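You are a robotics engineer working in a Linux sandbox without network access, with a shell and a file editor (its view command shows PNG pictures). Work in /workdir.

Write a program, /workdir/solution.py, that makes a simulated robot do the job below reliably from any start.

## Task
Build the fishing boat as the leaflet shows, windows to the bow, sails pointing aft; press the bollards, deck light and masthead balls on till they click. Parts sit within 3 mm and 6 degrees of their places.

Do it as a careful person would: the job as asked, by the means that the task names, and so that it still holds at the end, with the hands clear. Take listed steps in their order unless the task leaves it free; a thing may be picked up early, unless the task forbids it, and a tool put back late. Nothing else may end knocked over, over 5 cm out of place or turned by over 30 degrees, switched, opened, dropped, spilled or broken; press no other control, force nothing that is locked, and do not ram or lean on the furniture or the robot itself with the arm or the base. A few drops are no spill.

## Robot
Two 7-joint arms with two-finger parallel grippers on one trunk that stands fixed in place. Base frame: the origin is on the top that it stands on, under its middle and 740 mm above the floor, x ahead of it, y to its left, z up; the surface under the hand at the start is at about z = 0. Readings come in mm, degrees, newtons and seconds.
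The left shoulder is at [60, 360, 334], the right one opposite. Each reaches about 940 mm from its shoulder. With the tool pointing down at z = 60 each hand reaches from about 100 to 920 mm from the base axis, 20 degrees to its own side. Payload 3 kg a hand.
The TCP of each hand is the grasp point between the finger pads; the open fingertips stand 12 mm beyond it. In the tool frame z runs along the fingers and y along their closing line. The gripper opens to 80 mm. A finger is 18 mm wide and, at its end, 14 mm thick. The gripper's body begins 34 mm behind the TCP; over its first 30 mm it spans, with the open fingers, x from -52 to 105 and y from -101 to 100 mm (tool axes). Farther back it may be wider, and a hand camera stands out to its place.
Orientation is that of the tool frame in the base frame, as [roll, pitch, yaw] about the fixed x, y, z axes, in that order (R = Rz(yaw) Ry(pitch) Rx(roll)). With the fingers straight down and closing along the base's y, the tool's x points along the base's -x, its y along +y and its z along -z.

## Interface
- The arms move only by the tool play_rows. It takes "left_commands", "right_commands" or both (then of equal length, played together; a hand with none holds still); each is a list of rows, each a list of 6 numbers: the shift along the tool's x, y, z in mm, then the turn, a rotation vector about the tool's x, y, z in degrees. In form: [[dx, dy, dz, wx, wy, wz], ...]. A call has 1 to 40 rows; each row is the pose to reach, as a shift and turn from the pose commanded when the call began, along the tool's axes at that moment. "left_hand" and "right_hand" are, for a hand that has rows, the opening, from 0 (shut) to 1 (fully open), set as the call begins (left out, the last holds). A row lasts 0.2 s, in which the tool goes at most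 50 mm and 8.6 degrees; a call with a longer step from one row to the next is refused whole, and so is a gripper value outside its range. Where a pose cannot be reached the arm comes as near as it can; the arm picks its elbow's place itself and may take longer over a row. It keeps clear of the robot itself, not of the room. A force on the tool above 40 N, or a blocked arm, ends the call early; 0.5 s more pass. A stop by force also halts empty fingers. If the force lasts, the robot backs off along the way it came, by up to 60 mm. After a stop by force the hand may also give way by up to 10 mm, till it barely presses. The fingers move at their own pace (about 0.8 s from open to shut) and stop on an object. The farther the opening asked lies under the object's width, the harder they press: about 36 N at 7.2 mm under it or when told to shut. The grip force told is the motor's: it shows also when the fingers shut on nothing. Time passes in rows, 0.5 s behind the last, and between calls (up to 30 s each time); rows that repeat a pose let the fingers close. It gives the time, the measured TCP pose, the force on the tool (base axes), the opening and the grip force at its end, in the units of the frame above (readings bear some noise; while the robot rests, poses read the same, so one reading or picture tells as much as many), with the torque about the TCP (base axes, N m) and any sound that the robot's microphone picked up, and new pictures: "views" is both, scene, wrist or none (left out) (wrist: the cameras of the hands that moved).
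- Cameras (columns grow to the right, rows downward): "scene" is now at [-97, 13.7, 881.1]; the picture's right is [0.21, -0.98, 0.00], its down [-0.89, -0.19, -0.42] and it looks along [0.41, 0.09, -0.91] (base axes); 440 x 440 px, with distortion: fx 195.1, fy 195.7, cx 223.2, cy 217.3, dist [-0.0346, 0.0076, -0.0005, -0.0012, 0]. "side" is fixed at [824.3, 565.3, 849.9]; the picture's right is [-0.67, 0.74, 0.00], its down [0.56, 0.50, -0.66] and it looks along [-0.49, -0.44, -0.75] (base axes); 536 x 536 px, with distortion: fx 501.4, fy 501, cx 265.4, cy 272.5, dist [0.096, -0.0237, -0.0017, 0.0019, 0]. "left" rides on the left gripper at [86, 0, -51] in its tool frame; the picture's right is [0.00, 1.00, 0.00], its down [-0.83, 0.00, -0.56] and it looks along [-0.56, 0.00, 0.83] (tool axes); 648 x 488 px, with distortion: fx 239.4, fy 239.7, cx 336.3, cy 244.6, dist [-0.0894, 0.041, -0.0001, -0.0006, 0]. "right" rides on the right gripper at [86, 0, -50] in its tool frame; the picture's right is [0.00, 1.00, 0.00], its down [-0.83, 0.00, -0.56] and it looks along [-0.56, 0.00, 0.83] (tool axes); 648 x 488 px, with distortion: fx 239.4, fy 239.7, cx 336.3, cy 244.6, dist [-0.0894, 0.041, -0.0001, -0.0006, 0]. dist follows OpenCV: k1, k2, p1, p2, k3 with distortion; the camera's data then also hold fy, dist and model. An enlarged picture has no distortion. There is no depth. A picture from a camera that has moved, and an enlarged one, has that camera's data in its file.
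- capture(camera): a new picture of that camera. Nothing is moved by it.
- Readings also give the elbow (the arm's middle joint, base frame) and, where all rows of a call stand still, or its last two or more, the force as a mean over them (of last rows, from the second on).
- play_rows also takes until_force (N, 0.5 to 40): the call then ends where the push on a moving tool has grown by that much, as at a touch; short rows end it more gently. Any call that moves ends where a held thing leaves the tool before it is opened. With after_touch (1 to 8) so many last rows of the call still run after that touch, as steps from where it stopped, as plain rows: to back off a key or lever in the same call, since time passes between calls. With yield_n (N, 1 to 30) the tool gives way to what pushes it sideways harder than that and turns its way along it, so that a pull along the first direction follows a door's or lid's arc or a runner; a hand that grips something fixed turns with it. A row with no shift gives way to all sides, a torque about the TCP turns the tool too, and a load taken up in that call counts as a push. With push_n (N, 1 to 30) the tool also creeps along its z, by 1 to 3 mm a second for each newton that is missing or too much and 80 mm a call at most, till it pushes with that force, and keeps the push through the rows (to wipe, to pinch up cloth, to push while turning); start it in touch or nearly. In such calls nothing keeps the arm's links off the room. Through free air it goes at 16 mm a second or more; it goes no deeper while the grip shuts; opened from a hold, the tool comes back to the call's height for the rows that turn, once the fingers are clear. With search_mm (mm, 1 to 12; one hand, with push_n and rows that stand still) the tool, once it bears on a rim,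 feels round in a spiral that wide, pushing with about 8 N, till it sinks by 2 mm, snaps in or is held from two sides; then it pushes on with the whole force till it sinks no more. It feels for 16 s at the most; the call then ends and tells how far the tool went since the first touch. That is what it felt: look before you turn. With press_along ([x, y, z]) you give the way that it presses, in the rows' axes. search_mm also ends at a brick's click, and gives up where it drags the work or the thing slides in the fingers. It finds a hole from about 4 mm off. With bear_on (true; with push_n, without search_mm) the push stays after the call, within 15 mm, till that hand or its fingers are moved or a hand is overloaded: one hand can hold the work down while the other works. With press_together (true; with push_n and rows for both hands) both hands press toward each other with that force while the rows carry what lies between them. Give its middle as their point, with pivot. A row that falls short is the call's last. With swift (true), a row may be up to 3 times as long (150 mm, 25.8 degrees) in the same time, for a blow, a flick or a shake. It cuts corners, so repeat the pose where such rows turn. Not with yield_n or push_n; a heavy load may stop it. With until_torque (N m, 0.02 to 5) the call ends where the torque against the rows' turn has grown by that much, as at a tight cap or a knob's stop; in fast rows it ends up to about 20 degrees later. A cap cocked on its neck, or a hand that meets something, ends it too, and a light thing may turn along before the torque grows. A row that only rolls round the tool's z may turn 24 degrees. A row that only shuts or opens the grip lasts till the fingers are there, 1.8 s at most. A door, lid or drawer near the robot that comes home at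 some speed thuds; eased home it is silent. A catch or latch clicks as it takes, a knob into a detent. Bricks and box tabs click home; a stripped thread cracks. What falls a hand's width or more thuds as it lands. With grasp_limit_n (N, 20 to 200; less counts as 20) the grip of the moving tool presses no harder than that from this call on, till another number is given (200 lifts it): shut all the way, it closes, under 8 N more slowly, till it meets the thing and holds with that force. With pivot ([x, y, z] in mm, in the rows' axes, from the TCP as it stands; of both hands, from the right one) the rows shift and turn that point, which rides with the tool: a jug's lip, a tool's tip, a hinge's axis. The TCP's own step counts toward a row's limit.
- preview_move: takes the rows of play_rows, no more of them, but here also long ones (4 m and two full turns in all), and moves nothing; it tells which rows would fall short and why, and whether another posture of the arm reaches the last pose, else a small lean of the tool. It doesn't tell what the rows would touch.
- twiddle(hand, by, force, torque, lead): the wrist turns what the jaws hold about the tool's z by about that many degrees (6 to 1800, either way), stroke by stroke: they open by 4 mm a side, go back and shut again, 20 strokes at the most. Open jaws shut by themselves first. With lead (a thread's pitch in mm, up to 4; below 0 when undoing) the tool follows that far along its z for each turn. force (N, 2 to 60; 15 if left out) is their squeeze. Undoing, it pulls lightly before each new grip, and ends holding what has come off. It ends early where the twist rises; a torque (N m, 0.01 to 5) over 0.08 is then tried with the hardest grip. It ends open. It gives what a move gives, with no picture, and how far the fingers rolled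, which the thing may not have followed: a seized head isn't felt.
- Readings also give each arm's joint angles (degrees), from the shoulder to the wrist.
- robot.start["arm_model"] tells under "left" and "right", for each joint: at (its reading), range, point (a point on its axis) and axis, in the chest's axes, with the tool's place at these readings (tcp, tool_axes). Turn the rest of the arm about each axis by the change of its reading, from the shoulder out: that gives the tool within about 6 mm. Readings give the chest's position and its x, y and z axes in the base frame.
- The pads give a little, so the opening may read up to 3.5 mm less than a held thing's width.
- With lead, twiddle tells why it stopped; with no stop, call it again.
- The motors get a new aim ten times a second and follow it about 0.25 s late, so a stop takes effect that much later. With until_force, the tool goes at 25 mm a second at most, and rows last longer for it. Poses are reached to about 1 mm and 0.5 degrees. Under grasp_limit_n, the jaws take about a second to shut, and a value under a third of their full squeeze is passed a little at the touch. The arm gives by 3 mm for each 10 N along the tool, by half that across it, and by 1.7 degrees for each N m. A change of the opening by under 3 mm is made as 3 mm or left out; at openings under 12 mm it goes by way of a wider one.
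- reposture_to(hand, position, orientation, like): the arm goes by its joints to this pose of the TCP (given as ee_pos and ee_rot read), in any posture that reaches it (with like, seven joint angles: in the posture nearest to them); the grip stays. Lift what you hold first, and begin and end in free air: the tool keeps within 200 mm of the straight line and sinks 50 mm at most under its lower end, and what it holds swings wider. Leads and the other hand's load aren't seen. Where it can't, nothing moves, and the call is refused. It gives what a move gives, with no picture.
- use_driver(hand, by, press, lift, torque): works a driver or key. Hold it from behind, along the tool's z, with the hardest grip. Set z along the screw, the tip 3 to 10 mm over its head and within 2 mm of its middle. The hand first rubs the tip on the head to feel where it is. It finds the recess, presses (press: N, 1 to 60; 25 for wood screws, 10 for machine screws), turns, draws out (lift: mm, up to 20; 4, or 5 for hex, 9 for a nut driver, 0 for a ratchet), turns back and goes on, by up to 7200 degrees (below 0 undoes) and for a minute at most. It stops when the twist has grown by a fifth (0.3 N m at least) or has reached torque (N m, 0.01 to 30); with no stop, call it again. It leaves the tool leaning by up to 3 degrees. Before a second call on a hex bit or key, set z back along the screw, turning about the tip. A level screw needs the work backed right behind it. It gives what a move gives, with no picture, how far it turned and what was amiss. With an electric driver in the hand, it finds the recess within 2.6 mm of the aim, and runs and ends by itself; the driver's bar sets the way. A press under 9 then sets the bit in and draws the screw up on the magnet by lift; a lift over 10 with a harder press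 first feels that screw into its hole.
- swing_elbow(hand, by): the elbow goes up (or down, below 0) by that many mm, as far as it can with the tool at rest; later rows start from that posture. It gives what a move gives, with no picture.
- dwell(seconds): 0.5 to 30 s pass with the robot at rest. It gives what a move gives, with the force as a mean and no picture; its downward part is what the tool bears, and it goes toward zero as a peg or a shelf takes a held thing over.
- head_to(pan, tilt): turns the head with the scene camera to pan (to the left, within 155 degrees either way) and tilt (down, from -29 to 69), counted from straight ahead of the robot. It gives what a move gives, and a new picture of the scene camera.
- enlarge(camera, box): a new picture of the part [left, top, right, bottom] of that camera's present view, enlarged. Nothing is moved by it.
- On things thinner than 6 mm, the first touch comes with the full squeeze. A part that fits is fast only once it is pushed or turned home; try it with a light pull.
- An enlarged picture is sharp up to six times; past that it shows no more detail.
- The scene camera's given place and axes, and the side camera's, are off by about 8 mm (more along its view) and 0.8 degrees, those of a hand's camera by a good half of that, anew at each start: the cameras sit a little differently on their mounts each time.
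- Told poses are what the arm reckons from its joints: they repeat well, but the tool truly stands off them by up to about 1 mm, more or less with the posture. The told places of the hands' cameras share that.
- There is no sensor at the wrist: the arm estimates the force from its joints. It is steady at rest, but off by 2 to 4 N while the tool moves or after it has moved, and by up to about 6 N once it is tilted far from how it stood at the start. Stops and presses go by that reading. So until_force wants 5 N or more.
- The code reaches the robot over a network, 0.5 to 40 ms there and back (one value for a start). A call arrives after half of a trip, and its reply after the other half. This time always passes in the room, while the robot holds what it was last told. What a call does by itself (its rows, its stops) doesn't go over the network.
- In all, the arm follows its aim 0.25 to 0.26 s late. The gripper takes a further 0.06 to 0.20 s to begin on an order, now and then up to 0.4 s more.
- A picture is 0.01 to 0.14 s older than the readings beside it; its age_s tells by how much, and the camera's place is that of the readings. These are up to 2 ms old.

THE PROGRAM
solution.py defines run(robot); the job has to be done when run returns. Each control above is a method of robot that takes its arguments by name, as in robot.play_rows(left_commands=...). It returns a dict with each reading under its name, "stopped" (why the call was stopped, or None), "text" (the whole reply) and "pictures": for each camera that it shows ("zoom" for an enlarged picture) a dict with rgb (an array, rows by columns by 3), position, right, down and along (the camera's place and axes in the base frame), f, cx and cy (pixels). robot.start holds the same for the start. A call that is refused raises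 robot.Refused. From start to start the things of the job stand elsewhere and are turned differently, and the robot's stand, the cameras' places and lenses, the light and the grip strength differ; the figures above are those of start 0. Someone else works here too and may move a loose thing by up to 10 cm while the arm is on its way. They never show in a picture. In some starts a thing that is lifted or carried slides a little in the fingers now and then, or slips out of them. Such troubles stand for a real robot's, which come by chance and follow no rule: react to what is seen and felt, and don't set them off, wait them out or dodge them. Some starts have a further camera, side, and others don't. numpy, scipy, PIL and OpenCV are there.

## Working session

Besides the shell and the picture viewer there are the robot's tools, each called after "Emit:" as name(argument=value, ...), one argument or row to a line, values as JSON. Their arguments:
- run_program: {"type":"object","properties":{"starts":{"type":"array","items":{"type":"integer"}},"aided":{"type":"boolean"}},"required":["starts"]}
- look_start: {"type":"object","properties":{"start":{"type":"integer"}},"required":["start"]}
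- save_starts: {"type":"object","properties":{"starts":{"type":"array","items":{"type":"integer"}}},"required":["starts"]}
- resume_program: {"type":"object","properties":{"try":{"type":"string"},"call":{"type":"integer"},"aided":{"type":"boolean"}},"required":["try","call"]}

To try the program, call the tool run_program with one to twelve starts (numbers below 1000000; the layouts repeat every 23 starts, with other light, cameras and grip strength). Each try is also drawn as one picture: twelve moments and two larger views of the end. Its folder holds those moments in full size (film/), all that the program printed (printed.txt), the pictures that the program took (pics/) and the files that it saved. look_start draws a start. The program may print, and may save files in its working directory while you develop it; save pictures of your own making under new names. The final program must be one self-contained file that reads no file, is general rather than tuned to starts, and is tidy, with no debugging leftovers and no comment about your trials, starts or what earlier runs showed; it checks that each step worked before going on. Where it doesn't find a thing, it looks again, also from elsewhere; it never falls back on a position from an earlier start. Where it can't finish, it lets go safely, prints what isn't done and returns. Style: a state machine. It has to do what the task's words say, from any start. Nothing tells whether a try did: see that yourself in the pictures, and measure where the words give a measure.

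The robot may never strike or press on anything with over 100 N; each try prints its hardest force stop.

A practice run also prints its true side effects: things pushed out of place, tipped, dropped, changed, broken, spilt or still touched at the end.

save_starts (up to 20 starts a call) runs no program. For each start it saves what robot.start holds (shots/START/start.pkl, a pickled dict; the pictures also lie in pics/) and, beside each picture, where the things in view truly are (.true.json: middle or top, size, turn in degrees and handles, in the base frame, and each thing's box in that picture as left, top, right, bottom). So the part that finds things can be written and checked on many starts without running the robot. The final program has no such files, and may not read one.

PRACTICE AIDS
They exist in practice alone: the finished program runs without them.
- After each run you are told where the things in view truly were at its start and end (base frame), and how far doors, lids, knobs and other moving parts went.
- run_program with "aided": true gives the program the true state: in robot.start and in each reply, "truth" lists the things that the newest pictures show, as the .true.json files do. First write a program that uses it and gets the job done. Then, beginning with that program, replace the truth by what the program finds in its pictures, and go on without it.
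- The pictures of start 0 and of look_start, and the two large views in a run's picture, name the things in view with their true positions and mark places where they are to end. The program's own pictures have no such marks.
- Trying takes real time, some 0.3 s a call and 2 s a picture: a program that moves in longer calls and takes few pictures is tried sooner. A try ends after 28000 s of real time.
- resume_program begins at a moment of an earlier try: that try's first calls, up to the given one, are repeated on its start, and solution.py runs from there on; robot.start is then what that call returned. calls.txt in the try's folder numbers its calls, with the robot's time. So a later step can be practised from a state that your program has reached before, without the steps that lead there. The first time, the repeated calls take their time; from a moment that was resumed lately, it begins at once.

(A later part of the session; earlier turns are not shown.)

```bash
cd /workdir && bash dev/seg.sh 46_208 536 546 'fitted|==' | cut -c1-170 | head; grep -A3 "^\[427\]\|^\[435\]" runs/046_start208/log.txt | grep examine | cut -c1-150; python3 - <<'E'
import sys; sys.argv=['x']
exec(open('/workdir/dev/ev.py').read())
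o=[]
for run in runs('34','35','36','37','38','43','46'):
    T={}
    for c in calls_of(run):
        if isinstance(c[3],dict):
            for t in c[3].get('truth') or []: T[t['name']]=t
    calls_of.cache_clear()
    if 'cabin roof' in T and abs(T['cabin roof']['centre'][2]-128)<2: o.append((round(abs(wrap(T['cabin roof']['yaw']-T['boat hull']['yaw'],180)),1),run))
_print(len(o),sorted(o)[-12:])
E
bash dev/seg.sh 46_1012 600 650 '==' | awk '{print $1,$3,$4}' | tr '\n' ';'; echo; bash dev/seg.sh 46_211 480 515 '==' | awk '{print $1,$3,$4}' | tr '\n' ';'; python3 dev/n18.py 46_208:427 46_208:435 46_208:437 46_208:439 46_208:444 46_208:541 46_208:544
```

```text
[543] == let_go red side lamp t=641 m307
[545] == check red side lamp t=643 m307
[546] measure_fitted: 1 cover 0.96 share 0.47 off [-2.37, 0.39, 0.12] [-1.0, 2.0, 0]
[546] == plan green side lamp t=643 m307
[546] == approach green side lamp t=643 m307
[427]   examine: red side lamp (490.74 -76.65 -0.00 | yaw 0.0 lean 0.0) cover 0.83 share 0.75 1.1s
[435]   examine: red side lamp (490.01 -73.03 0.00 | yaw -0.0 lean 0.0) cover 0.87 share 0.75 1.0s
74 [(1.0, '46_208'), (1.0, '46_209'), (1.0, '46_216'), (1.0, '46_225'), (2.0, '35_96'), (2.0, '36_120'), (2.0, '46_214'), (3.0, '36_117'), (3.0, '36_96'), (5.0, '46_1012'), (5.0, '46_211'), (6.0, '37_160')]
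[605] carry red;[609] sight red;[611] aim red;[613] set_on red;[619] let_go red;[621] check red;[622] plan green;[622] approach green;[628] take green;[634] carry green;[637] sight green;[639] aim green;[641] set_on green;[649] let_go green;
[485] carry red;[488] set_aside red;[492] plan red;[492] approach red;[496] take red;[502] carry red;[504] sight red;[506] aim red;[512] set_on red;[514] let_go red;Traceback (most recent call last):
  File "/workdir/dev/n18.py", line 5, in <module>
    run,c=a.split(':'); e=at(run,int(c)); b,h,v=stage(e)
                          ~~^^^^^^^^^^^^
  File "<string>", line 14, in at
StopIteration
```

View /workdir/v/a.png

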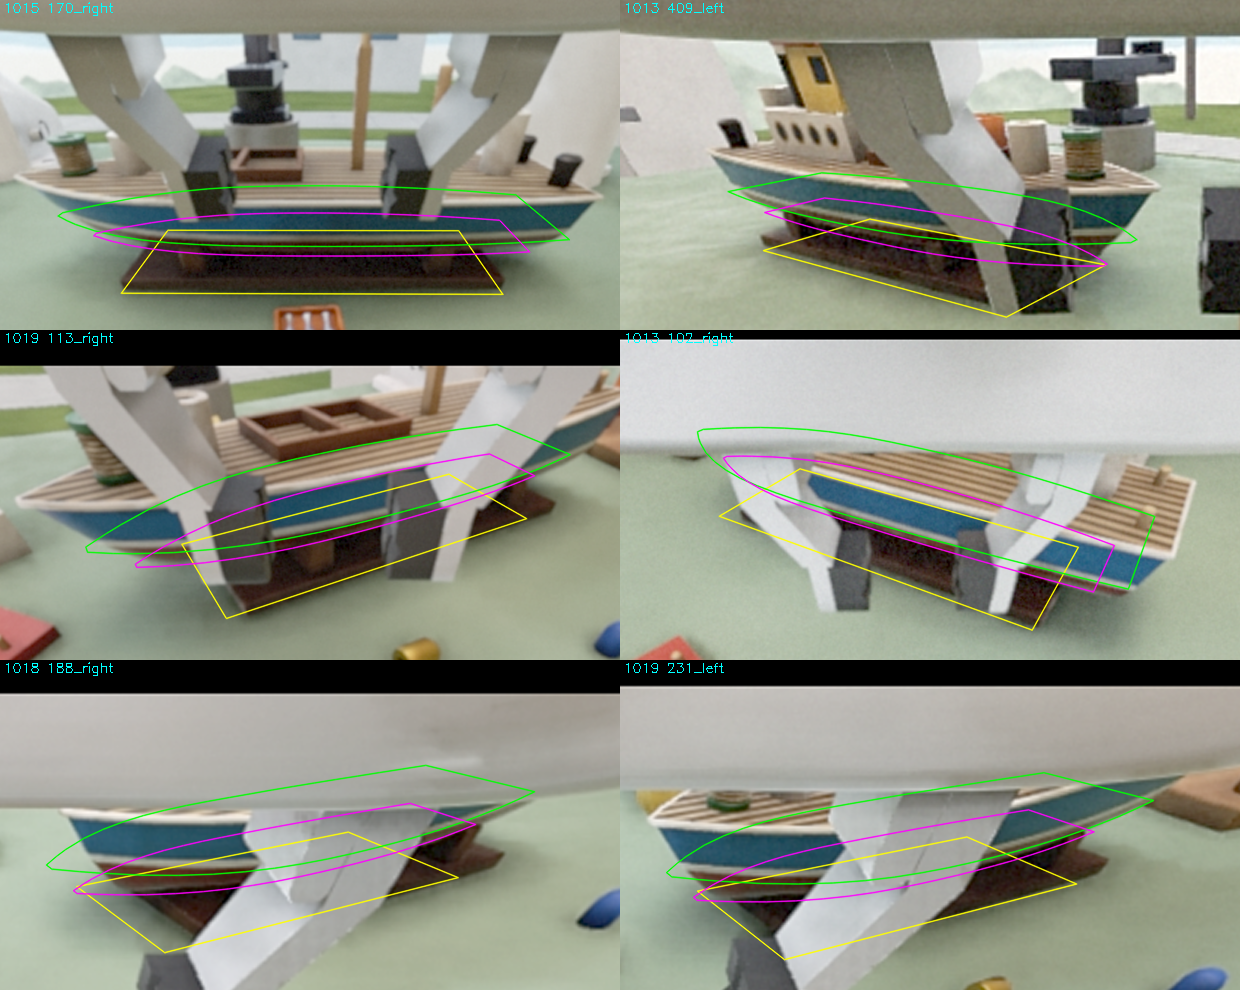

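```bash
cd /workdir && wc -l src/*.py && cat dev/opt.py && ls runs 2>/dev/null | tail -5; ls
```

```text
   104 src/a_geometry.py
   151 src/b_shapes.py
   256 src/c_vision.py
   224 src/d_kit.py
   173 src/e_arm.py
   261 src/f_world.py
   467 src/g_plan.py
   237 src/h_hand.py
    21 src/head.py
   610 src/i_scout.py
   595 src/j_builder.py
  3099 total
ATTEMPTS=22
OPT['drops']=[['port bollard','orange fish load','teal fish load','deckhouse','smokestack'],['wheelhouse','wheelhouse','cabin roof','deck light','red side lamp'],['green side lamp','mast collar','aft mast','fore mast','fore masthead ball']]
OPT['lift']=0.5
OPT['seed']=11
046_start216
046_start218
046_start220
046_start222
046_start225
bak
build.py
dev
mont.py
pics
runs
shots
solution.py
src
start0
v
```

```bash
cd /workdir && cat src/j_builder.py
```

```text
# ---------------------------------------------------------------- the job

MID_LOOK = 35.0         # an empty hand takes a second look this high over its grip
LAST_LOOK = 3.0         # a held part gets a last look this high over its peg
TRIAL_PRESS, GENTLE_PRESS, FIRM_PRESS = 9.0, 15.0, 29.0     # N: on a rim, against rubbing, and to make a part click
# Where to feel for a peg, from its measured place: along the camera's view, where that is least sure, and across.
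FEELERS = ((0, 0), (1.7, 0), (-1.7, 0), (0, 1.7), (0, -1.7), (3.4, 0), (-3.4, 0), (0, 0))
TOLERANCES = (2.5, 3.5, 5.0)    # how proud (mm), how turned and how tipped (degrees) a fitted part may look
# Places under the hull's sides that don't show from above, each with the way to look from, in the hull's axes.
NOOKS = [((x, y * side, 10), (x / 250, side)) for x, y in ((-160, 25), (0, 58), (140, 20)) for side in (1, -1)]
ATTEMPTS = 40           # how often one step may look round, plan or recover


class State(enum.Enum):
    LOOK_ROUND = enum.auto()
    CALIBRATE = enum.auto()
    SEARCH = enum.auto()
    SURVEY = enum.auto()
    MAKE_ROOM = enum.auto()
    PLAN = enum.auto()
    APPROACH = enum.auto()
    TAKE = enum.auto()
    CARRY = enum.auto()
    SET_ASIDE = enum.auto()
    SIGHT = enum.auto()
    AIM = enum.auto()
    SET_ON = enum.auto()
    PRESS = enum.auto()
    LIFT_OFF = enum.auto()
    LET_GO = enum.auto()
    PUSH_HOME = enum.auto()
    CHECK = enum.auto()
    RECOVER = enum.auto()
    PUT_DOWN = enum.auto()
    GIVE_UP = enum.auto()
    FINISH = enum.auto()
    DONE = enum.auto()


class Builder:
    """The state machine. Each state is a method that returns the next state."""

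    def __init__(self, robot):
        self.world = World(robot.start)
        self.hands = {arm: Hand(robot, self.world, arm) for arm in self.world.arms}
        self.planner = Planner(self.world)
        self.scout = Scout(robot, self.world)
        self.scout.measure_table(self.scout.head_view(robot.start["pictures"]["scene"]), 250)
        self.uncalibrated = list(self.hands.values())
        self.todo = list(STEPS)
        self.put_off = set()        # the steps that there is no way to do till something else has been cleared away
        self.cramped = None         # the parts to be set aside ahead of their turn, with the tries left for each
        self.berth = None           # where the hull goes to make room for one of them; it is moved only once
        self.attempts = Counter()   # at each step, since the last one was done
        self.rounds = 0             # how often the head has looked round
        self.feelers = []           # the offsets that are left to try for its peg
        self.setbacks = 0           # how often the held part's way had to be planned anew
        self.rejected = False       # the step's part is on the boat, but has to be taken and set on again
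        self.pushes = 0             # how often the fingertips have pressed on it
        self.felt = False           # they have felt how high it stands
        self.trouble = None         # the latest thing that went wrong
        self.hints = []             # where lost parts may well be: (point, how far round it)
        self.overview = None        # the head's picture of the table
        self.unconfirmed = []       # the things that a hand's camera is still to look at
        self.nooks = []             # the places under the hull's sides that it is still to look into
        self.part = None            # the part in work
        self.transfer = None        # the plan for it
        self.hand = self.uncalibrated[0]        # the hand that carries it out
        self.views = []             # close views of the part before it is gripped
        self.seat = None            # where the part is to end, as last measured

    def run(self, state=State.LOOK_ROUND):
        while state is not State.DONE:
            self.planner.picks_left = MOST_PICKS if state is State.PLAN else np.inf
            if state in (State.LOOK_ROUND, State.PLAN, State.RECOVER):
                self.attempts[self.step] += 1
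                state = state if self.attempts[self.step] <= ATTEMPTS else State.GIVE_UP
            try:
                state = getattr(self, state.name.lower())()
            except Exception as trouble:        # whatever it is, the hands have to get clear
                self.trouble, state = trouble, State.RECOVER

    @property
    def step(self):
        """The leaflet's next step, passing over those that are put off and those that build on them."""
        free = (step for k, step in enumerate(self.todo) if step not in self.put_off
                and all(math.dist(step.seat[:2], under.seat[:2]) > 25 for under in self.todo[:k]))
        return next(free, self.todo[0])

    @property
    def target(self):
        return self.transfer.place.pose @ inverse(self.transfer.hold["grip"])

    def can_rest(self, hand, rest):
        return hand.stands_at(rest) or self.world.arm_room(hand.arm, rest, hand.arm.spheres, [hand.load])[0] > -LEEWAY

    def park(self, hand, rests=None):
        for rest in self.planner.rests(hand.arm) if rests is None else rests:
            if self.can_rest(hand, rest):
                return hand.travel(rest)
        raise Blocked(f"no place to park the {hand.name} arm")

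    def go(self, reach, idle):
        """Parks the other arm and travels to the reach, which is not tried again if that fails."""
        hand, other = self.hands[reach.arm], self.hands[self.world.other(reach.arm)]
        try:
            if not self.can_rest(other, idle):
                self.park(hand)
            self.park(other, [idle])
            hand.travel(reach.posture)
        except Blocked:
            self.world.refused[reach.arm].append(reach.posture)
            raise
        return hand

    def go_best(self, find_reach, hands=None):
        """Sends the hand with the cheapest reach there; returns that hand, or None if neither has a reach."""
        options = []
        for hand in hands or [hand for hand in self.hands.values() if not hand.load]:
            for idle in self.planner.idles(hand.arm):
                reach = find_reach(hand.arm, idle)
                if reach:
                    options.append((reach.cost + self.planner.parking(hand.arm, idle), reach, idle))
                    break
        return self.go(*min(options, key=lambda option: option[0])[1:]) if options else None

    def go_and_look(self, point, distance, hands=None, **how):
        return self.go_best(lambda arm, idle: self.planner.viewpoint(arm, point, distance, idle=idle, **how), hands)

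    def look_round(self):
        """With the arms out of the way, in another place each time, the head finds the hull, rack and leaflet."""
        self.rounds += 1
        for hand in self.hands.values():
            self.park(hand, np.roll(self.planner.rests(hand.arm), 3 - 3 * self.rounds, 0))
        self.overview = self.scout.head_zoom()
        if not self.scout.find_furniture(self.overview):
            raise Trouble("the hull, the rack or the leaflet is not to be seen")
        self.scout.measure_table(self.overview, 250)
        self.world.unknown = min(self.world.unknown, 110.0)
        self.unconfirmed = [self.world.rack]
        return State.CALIBRATE if self.uncalibrated else State.SEARCH

    def calibrate(self):
        """One hand learns how its camera sits, from three views of the hull."""
        hand, hull = self.uncalibrated[0], self.world.hull.pose
        middle = carry(hull, DECK * UP)
        hull_views, finger_views = [], []
        for side in ((-1, 0), (0.4, -hand.arm.side), (0.4, hand.arm.side)):
            if self.go_and_look(middle, 240, [hand], slants=(20, 10), side=side, skip=[self.world.hull]):
                hull_views.append(self.scout.wide(hand))
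                finger_views.append(hand.look(hand.pose[:3, 3], 62))
        hull = calibrate(hand, hull, hull_views, finger_views) if len(hull_views) > 1 else None
        if hull is None:
            raise Trouble(f"the {hand.name} camera's pictures of the hull don't agree")
        if len(self.uncalibrated) == len(self.hands):
            self.scout.realign(self.overview, hull)
        self.uncalibrated.remove(hand)
        self.scout.scan(hand)
        if self.uncalibrated:
            return State.CALIBRATE
        self.scout.note_bare(self.overview)
        return State.SEARCH

    def next_target(self):
        """The point of the table where a missing part is likeliest to be."""
        spots = [(point, 25.0) for point, radius in self.scout.spots(self.overview) if radius < 65 and not self.hints]
        target = self.scout.next_target([*self.hints, *spots, (self.world.hull.pose[:3, 3], 300.0)])
        if target is None:
            self.scout.start_over()
            self.scout.tumbled |= {part.kind for part in self.world.parts.values() if part.pose is None}
            self.attempts[self.step] += ATTEMPTS // 4
            self.nooks = list(NOOKS)
            raise Trouble("a part is nowhere to be seen")
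        return target

    def look_under_hull(self, nook, side):
        hull = self.world.hull.pose
        return self.go_and_look(carry(hull, nook), 220, slants=(40, 30, 50, 20), side=hull[:2, :2] @ side)

    def search(self):
        """Looks at one more piece of the table, till the rack has been seen from near by and every part is found."""
        if self.world.complete and not self.unconfirmed:
            if self.world.unknown:
                self.scout.map_clutter()
            self.hints, self.nooks = [], []
            return State.SURVEY if self.cramped is None else State.PLAN
        if self.nooks:
            hand = self.look_under_hull(*self.nooks.pop())
        else:
            hand = self.go_and_look(self.unconfirmed.pop().pose[:3, 3] if self.unconfirmed else self.next_target(), 350)
        if hand and not self.scout.scan(hand):
            return State.LOOK_ROUND
        return State.SEARCH

    def miss(self, part, point, reach):
        """Notes that a part has to be looked for round a point, and its new place surveyed."""
        part.local = part.parent = self.cramped = None
        self.rejected, self.pushes, self.felt = False, 0, False
        self.scout.lost |= {step for step in self.todo if self.world.parts[step] is part}
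        self.hints.append((point, reach))
        self.scout.start_over()
        return State.SEARCH

    def survey(self):
        """Finds the parts that the growing boat would box in, and whether the hull shuts one of them in already."""
        planner, parts, bare = self.planner, self.world.parts, self.scout.cells[self.scout.bare]
        steps = [step for step in self.todo if planner.boxed_in(self.todo, step, bare)]
        self.cramped = {parts[step]: 4 for step in steps}
        for step in steps if self.berth is None else ():
            if planner.stuck(self.todo, step, bare):
                self.berth = planner.better_berth(self.todo, parts[step], bare)
                return State.PLAN if self.berth is None else State.MAKE_ROOM
        return State.PLAN

    def make_room(self):
        """Slides the hull a little over the table, holding it by the rim of its hold."""
        hull, berth = self.world.hull, self.berth
        planned, self.cramped, self.berth = hull.pose, None, None
        hand = self.go_best(self.planner.rim_grip)
        if hand:
            hand.release(RIM_OPENING)
            if not self.scout.scan(hand):
                return State.LOOK_ROUND
            hand.dive()
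            if not hand.glide(hull.pose @ inverse(planned) @ raised(hand.pose, -APPROACH), 5, until_force=10):
                raise Blocked("the fingers didn't get round the rim of the hold")
            hand.play(STANDSTILL, 0)
            grip = inverse(hull.pose) @ hand.pose
            hand.glide(berth @ grip, 2, until_force=20)
            moved = hand.pose @ inverse(grip)
            hull.put(frame(moved[:3, 3] * [1, 1, 0], yaw_of(moved)))
            hull.evidence, self.unconfirmed = 0.0, [hull]
            hand.release(RIM_OPENING)
            hand.withdraw()
        self.berth = berth
        return State.SEARCH

    def next_transfer(self):
        """What brings the job on: saving a part from being boxed in, the step itself, or making the step possible."""
        planner, parts, bare = self.planner, self.world.parts, self.scout.cells[self.scout.bare]
        for step in self.todo[1:]:
            transfer = self.cramped.get(parts[step]) and planner.staging(self.todo, step, bare)
            if transfer:
                self.cramped[parts[step]] -= 1
                return transfer
        part = parts[self.step]
        neighbours = [step for step in self.todo if parts[step].parent is None and parts[step] is not part
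                      and gap(parts[step].pose, part.pose) < 150]
        clearings = filter(None, (planner.staging(self.todo, step, bare, twice=False) for step in neighbours))
        return (planner.fitting(self.step) or (part.parent is None and planner.staging(self.todo, self.step, bare))
                or min(clearings, key=lambda way: way.cost + gap(way.part.pose, part.pose) / 4, default=None))

    def plan(self):
        if self.hand.load:
            self.transfer.place = None
            self.setbacks += 1
            return State.CARRY
        if not self.world.complete:
            return State.SEARCH
        self.part = self.world.parts[self.step]
        if self.part.parent is self.world.hull and not self.rejected:
            return State.CHECK
        self.transfer = self.next_transfer()
        if not self.transfer:
            step = self.step
            if not any(self.world.refused.values()):
                self.put_off.add(step)
            self.world.forget_refusals()
            self.unconfirmed = [self.world.parts[step]]
            self.attempts[step] += ATTEMPTS // 5
            raise Trouble(f"no way to bring the {step.name} to its place")
        self.part, self.hand = self.transfer.part, self.hands[self.transfer.pick.arm]
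        return State.APPROACH

    def approach(self):
        """Goes to where the part is expected, and makes sure that it still lies there."""
        hand, part, transfer, hold = self.hand, self.part, self.transfer, self.transfer.hold
        planned = transfer.pick.pose @ inverse(hold["stance"])
        self.go(transfer.pick, transfer.idle)
        hand.release(hold["opening"])
        if not self.scout.scan(hand):
            return State.LOOK_ROUND
        if part.pose is not None and gap(part.pose, planned) > 15:
            return State.SEARCH
        view = part.pose is not None and self.scout.find_again(hand, part)
        if not view:
            return self.miss(part, planned[:3, 3], 100.0)
        found = aligned(part.kind, part.pose, planned)
        room = self.planner.hand_room((found @ hold["stance"])[None], APPROACH, hold["opening"], [part],
                                      lean=hold["lean"])[0]
< truncated 49 characters >, planned) > 8 or room <= -LEEWAY:
            return State.SEARCH
        part.put(found, part.parent)
        self.views = [view]
        return State.TAKE

    def take(self):
        """Comes down round the part in two stages, measuring it at each, then grips and lifts it."""
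        hand, part, hold = self.hand, self.part, self.transfer.hold
        pose, parent, top = part.pose, part.parent, hand.pose[2, 3]
        hand.dive(hold["lean"])
        for height, pace in ((MID_LOOK, 12), (0.0, 5)):
            if not hand.glide(raised(pose @ hold["stance"], height, hold["lean"]), pace, until_force=10):
                self.world.refused[hand.arm].append(self.transfer.pick.posture)
                raise Blocked("the fingers didn't get round the part")
            self.views.append(self.scout.close_view(hand, part))
            pose = self.scout.triangulate(self.views, part, pose)
            if pose is None:
                raise Trouble("the part is not where it was")
        if not hand.grasp(part, pose, hold):
            hand.release(hold["opening"])
            self.world.refused[hand.arm].append(self.transfer.pick.posture)
            raise Trouble("the grip missed the part")
        if not hand.withdraw(**({"until_force": 14} if parent else {})) and parent:
            hand.way_out = top
            hand.glide(pose @ hand.grip, 5, until_force=10)
            hand.let_go(hold["opening"], pose, parent)
            if part.kind.clicks:        # it is fast after all
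                return self.tick_off()
            raise Blocked("the part didn't come free")
        self.setbacks = 0
        return State.CARRY

    def replan_place(self, choices):
        """Finds a new way to put the part down as it sits in the fingers, or else lets the table undo its sag."""
        hand, transfer = self.hand, self.transfer
        idles = [transfer.idle, *self.planner.idles(hand.arm)]
        for grip, targets in [*((hand.grip, targets) for targets in choices), (hand.first_grip, self.free_spots())]:
            transfer.hold["grip"] = grip
            for drop, idle in itertools.product((0, 2, 4), idles):
                place = self.planner.placing(hand.arm, self.part, transfer.hold, targets.raised(drop), idle)
                if place:
                    hand.grip, transfer.targets, transfer.place, transfer.idle = grip, targets.raised(drop), place, idle
                    return
        self.world.forget_refusals()
        raise Blocked("no way to put the part down")

    def free_spots(self):
        return self.planner.free_spots(self.part, self.scout.cells[self.scout.bare])

    def carry(self):
        """Brings the held part over its target, and looks how it sits in the fingers.

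        A part that has twice failed to go on is rather set aside, to be gripped anew.
        """
        transfer = self.transfer
        if transfer.place is None:
            seats, spots = self.planner.seats(self.step), self.free_spots()
            anew = self.setbacks > 1 and not self.step.racked
            self.replan_place([spots] if transfer.targets.aside else [spots, seats] if anew else [seats, spots])
        self.go(transfer.place, transfer.idle)
        if transfer.targets.aside and self.setbacks:
            return State.SET_ASIDE
        self.scout.measure_grip(self.hand)
        if self.has_slid():
            return State.PLAN
        self.feelers = list(FEELERS)
        return State.SET_ASIDE if transfer.targets.aside else State.SIGHT

    def has_slid(self):
        """Whether the part sits so differently in the fingers that the plan no longer holds."""
        transfer, grip, index = self.transfer, self.hand.grip, self.transfer.place.index
        room = self.planner.hand_room((self.target @ grip)[None], transfer.targets.heights[index],
                                      transfer.hold["width"] + RELEASE_PLAY, [self.part])[0]
        return room <= -LEEWAY or gap(transfer.hold["grip"], grip) > 6 or angle(transfer.hold["grip"], grip) > 7

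    def set_aside(self):
        """Lowers the part on to the table, to take it anew from there."""
        hand, part, transfer = self.hand, self.part, self.transfer
        hand.dive()
        hand.glide(shifted(self.target, 7 * UP) @ hand.grip, 5, until_force=8)
        hand.glide(shifted(self.target, -1 * UP) @ hand.grip, 1.5, until_force=6)
        if gap(part.pose, self.target) > 6:
            if self.setbacks:
                return State.PUT_DOWN
            raise Trouble("something lies where the part was to be set down")
        hand.let_go(transfer.hold["width"] + RELEASE_PLAY, transfer.targets.rests[transfer.place.index])
        if lean_of(part.pose) > 45:
            self.scout.tumbled.add(part.kind)
        self.cramped.pop(part, None)
        return State.PLAN

    def sight(self):
        """Measures the seat from above. The hand draws back from a masthead, which the held part would hide."""
        hand = self.hand
        if self.step.on in (FORE_MAST, AFT_MAST):
            hand.glide(shifted(hand.pose, 25 * np.cross(hand.pose[:3, 1], UP)), 10, until_force=10)
        wide = self.scout.wide(hand)
        if self.scout.track(wide, self.world.hull) is False:
            return State.LOOK_ROUND
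        self.seat = self.scout.measure_seat(hand, self.step, wide)
        if self.step.kind.swivels:
            self.seat = self.seat @ frame(yaw=50 * round(yaw_of(inverse(self.seat) @ self.target) / 50))
        hand.dive()
        return State.AIM

    def seated_tool(self, height):
        """The tool's pose with the held part that high over its seat."""
        return aligned(self.part.kind, self.seat, self.part.pose) @ frame(height * UP) @ self.hand.grip

    def height(self):
        """How high the held part is over its seat."""
        return (inverse(self.seat) @ self.part.pose)[2, 3]

    def last_height(self):
        """How high over its seat the held part is to be let go."""
        return max(self.target[2, 3] - self.seat[2, 3], 0) + 0.6

    def aim(self):
        """Brings the held part close over its peg, looking again at how it sits in the fingers."""
        hand, across = self.hand, self.hand.pose[:3, 1]
        feeler = np.dot(self.feelers.pop(0), [np.cross(across, UP), across])
        for _ in range(3):
            if not hand.glide(shifted(self.seated_tool(self.step.slide + LAST_LOOK), feeler), 8, until_force=14):
                self.world.refused[hand.arm].append(self.transfer.place.posture)
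                raise Blocked(f"something is in the way over the {self.step.name}'s place")
            self.scout.measure_grip(hand)
            if self.has_slid():
                hand.withdraw()
                return State.PLAN
            aimed = shifted(self.seated_tool(self.height()), feeler)
            if gap(hand.pose, aimed) < 0.7 and angle(hand.pose, aimed) < 1.5:
                break
        hand.tare()
        return State.PRESS if self.step.kind.clicks else State.SET_ON

    def sink(self, height, pace):
        """Goes down along the peg till the held part is that high over its seat, or meets something."""
        self.hand.glide(shifted(self.hand.pose, (height - self.height()) * self.seat[:3, 2]), pace, until_force=7)

    def bear_down(self, force, travel):
        """Presses on the held part, and looks whether it has given way in the fingers instead."""
        self.hand.press(force, travel)
        if not self.hand.clicked:
            self.scout.measure_grip(self.hand, pressed=True)

    def lower(self, height, pace):
        """Brings the held part down to that height, pressing gently where it rubs; tells whether it got there."""
        for _ in range(4):
            self.sink(height, pace)
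            stop = self.height()
            if stop > height + 1:
                self.bear_down(GENTLE_PRESS, min(stop - height, 5))
            if self.height() < height + 1 or self.height() > stop - 3:
                break
        return self.height() < height + 2.5

    def set_on(self):
        """Slides the part down its peg, slowly at first."""
        end = self.last_height()
        if self.lower(max(self.step.slide - 4.5, end), 1.5) and (self.lower(end, 2.5) or self.height() < end + 10):
            return State.LET_GO
        return State.LIFT_OFF

    def press(self):
        """Presses the held part on: lightly till it is past the rim of its peg, and only then firmly."""
        self.sink(self.last_height() + 1, 1.5)
        for force, depth in ((TRIAL_PRESS if self.feelers else FIRM_PRESS, 2.5), (FIRM_PRESS, 4)):
            self.bear_down(force, self.height() + 0.6)
            if self.hand.clicked:
                break
            if self.height() > self.step.slide - depth:
                return State.LIFT_OFF
        return State.LET_GO

    def lift_off(self):
        """The part has met the rim of its peg: lifts it, to try a little to the side."""
        self.hand.withdraw()
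        if not self.feelers:
            raise Trouble(f"the {self.step.name} doesn't go on")
        return State.SIGHT

    def let_go(self):
        seat = aligned(self.part.kind, self.seat, self.world.hull.pose)
        self.rejected, self.pushes, self.felt = False, 0, False
        self.hand.let_go(self.transfer.hold["width"] + RELEASE_PLAY, seat, self.world.hull)
        return State.CHECK

    def push_home(self):
        """Presses the part on with the shut fingertips, which also feel how high it stands."""
        part = self.part
        self.pushes += 1
        hand = self.go_best(lambda arm, idle: self.planner.prod(arm, part, idle))
        if hand:
            self.hand = hand
            hand.release(0)
            self.scout.track(self.scout.wide(hand), self.world.hull)
            hand.dive()
            hand.clicked = False
            top, tip = part.shape.high * UP, FINGERTIP * UP
            hand.grope(shifted(hand.pose, carry(part.pose, top + 5 * UP) - carry(hand.pose, tip)), 5, 8)
            hand.tare()
            hand.press(FIRM_PRESS if part.kind.clicks else GENTLE_PRESS, 12 + max(self.faults()[0], 0))
            if part.kind.clicks:
                part.put(shifted(part.pose, (carry(hand.pose, tip) - carry(part.pose, top)) * UP), self.world.hull)
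                self.felt = True
            hand.withdraw()
        return State.CHECK

    def faults(self):
        """How far the step's part stands proud of its seat, and by how much it is turned and tipped."""
        local, period = self.part.local, self.part.kind.period
        return np.array([local[2, 3] - self.step.seat[2], period and abs(wrap(yaw_of(local), period)), lean_of(local)])

    def look_from_abeam(self, part, distance):
        """Takes a free hand to see a part on the boat from the side, a sail from half aft; the view, or None."""
        hull = self.world.hull.pose
        side = hull[:2, 1] * np.sign(part.local[1, 3].round(-1) or -hull[:2, 1] @ hull[:2, 3])
        side = side - part.kind.swivels * part.pose[:2, 0]
        hand = self.go_and_look(carry(part.pose, part.shape.middle), distance, slants=(40, 30, 50, 20), side=side,
                                skip=[part])
        if hand:
            self.scout.track(self.scout.wide(hand), self.world.hull)
            return self.scout.close_view(hand, part, 14)
        return None

    def inspect(self):
        """Measures the part on the boat, from a second side if one picture leaves doubt; tells whether it is there."""
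        step, part, kind = self.step, self.part, self.step.kind
        views = [self.scout.close_view(self.hand, part, 14)]
        if not kind.swivels:
            sighting = self.scout.measure_fitted(views, step, self.world.seat(step))
            plain = sighting.credible and self.scout.plainly_faced(views, part)
            if (kind.clicks and sighting.cover > 0.4) or (plain and (self.faults() <= TOLERANCES).all()):
                return True
        view = self.look_from_abeam(part, 200)
        sighting = self.scout.measure_fitted([*views, view] if view else views, step, self.world.seat(step))
        return sighting.cover > 0.25 and (kind.clicks or sighting.share > 0.3)

    def check(self):
        """A part is in place once it has clicked, or is seen or felt there. Else it is pressed, retaken or sought."""
        step, part = self.step, self.part
        if not (step.kind.clicks and self.hand.clicked):
            if not (self.faults()[0] > -3.5 if self.felt else self.inspect()):
                return self.miss(part, part.pose[:3, 3], 150.0)
            proud, turned, tipped = self.faults() > TOLERANCES
            if self.pushes < 2 and (proud or tipped or step.kind.clicks):
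                return State.PUSH_HOME
            if turned or tipped or step.kind.clicks or self.faults()[0] > 5:
                self.rejected = True
                return State.PLAN
        return self.tick_off()

    def tick_off(self):
        self.part.local = frame(self.step.seat, yaw_of(self.part.local))
        self.todo.remove(self.step)
        self.attempts, self.put_off, self.rejected, self.hand.clicked = Counter(), set(), False, False
        self.world.forget_refusals()
        return State.PLAN if self.todo else State.FINISH

    def recover(self):
        """Gets the hands into free air, notes a part that has slipped, and picks the job up from what is known."""
        hand = self.hand
        if isinstance(self.trouble, Slipped) and hand.load:
            self.scout.tumbled.add(self.part.kind)
            if hand.still_holds():
                return State.PUT_DOWN
            hand.load = None
            self.miss(self.part, hand.pose[:3, 3], 80.0)
        for hand in self.hands.values():
            hand.withdraw()
        return State.LOOK_ROUND if self.uncalibrated else State.SEARCH

    def put_down(self):
        """Lowers the held part till it touches, however it hangs: over a free spot, unless it is low down already."""
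        hand, part = self.hand, self.part
        if hand.way_out == -np.inf:
            with contextlib.suppress(Blocked):
                self.replan_place([self.free_spots()])
                self.go(self.transfer.place, self.transfer.idle)
            hand.dive()
        hand.grope(shifted(hand.pose, -hand.pose[2, 3] * UP), 3, 8)
        hand.let_go(self.transfer.hold["width"] + PICK_PLAY, part.pose)
        self.scout.tumbled.add(part.kind)
        return self.miss(part, hand.pose[:3, 3], 80.0)

    def give_up(self):
        """Puts down what is held, and tells what is not done."""
            self.recover()
            if self.hand.load:
                self.put_down()
        print(f"Not done: {', '.join(step.name for step in self.todo)} ({self.trouble}).")
        return State.FINISH

    def finish(self):
        for hand in self.hands.values():
                self.park(hand)
        return State.DONE


def run(robot):
    Builder(robot).run()
```

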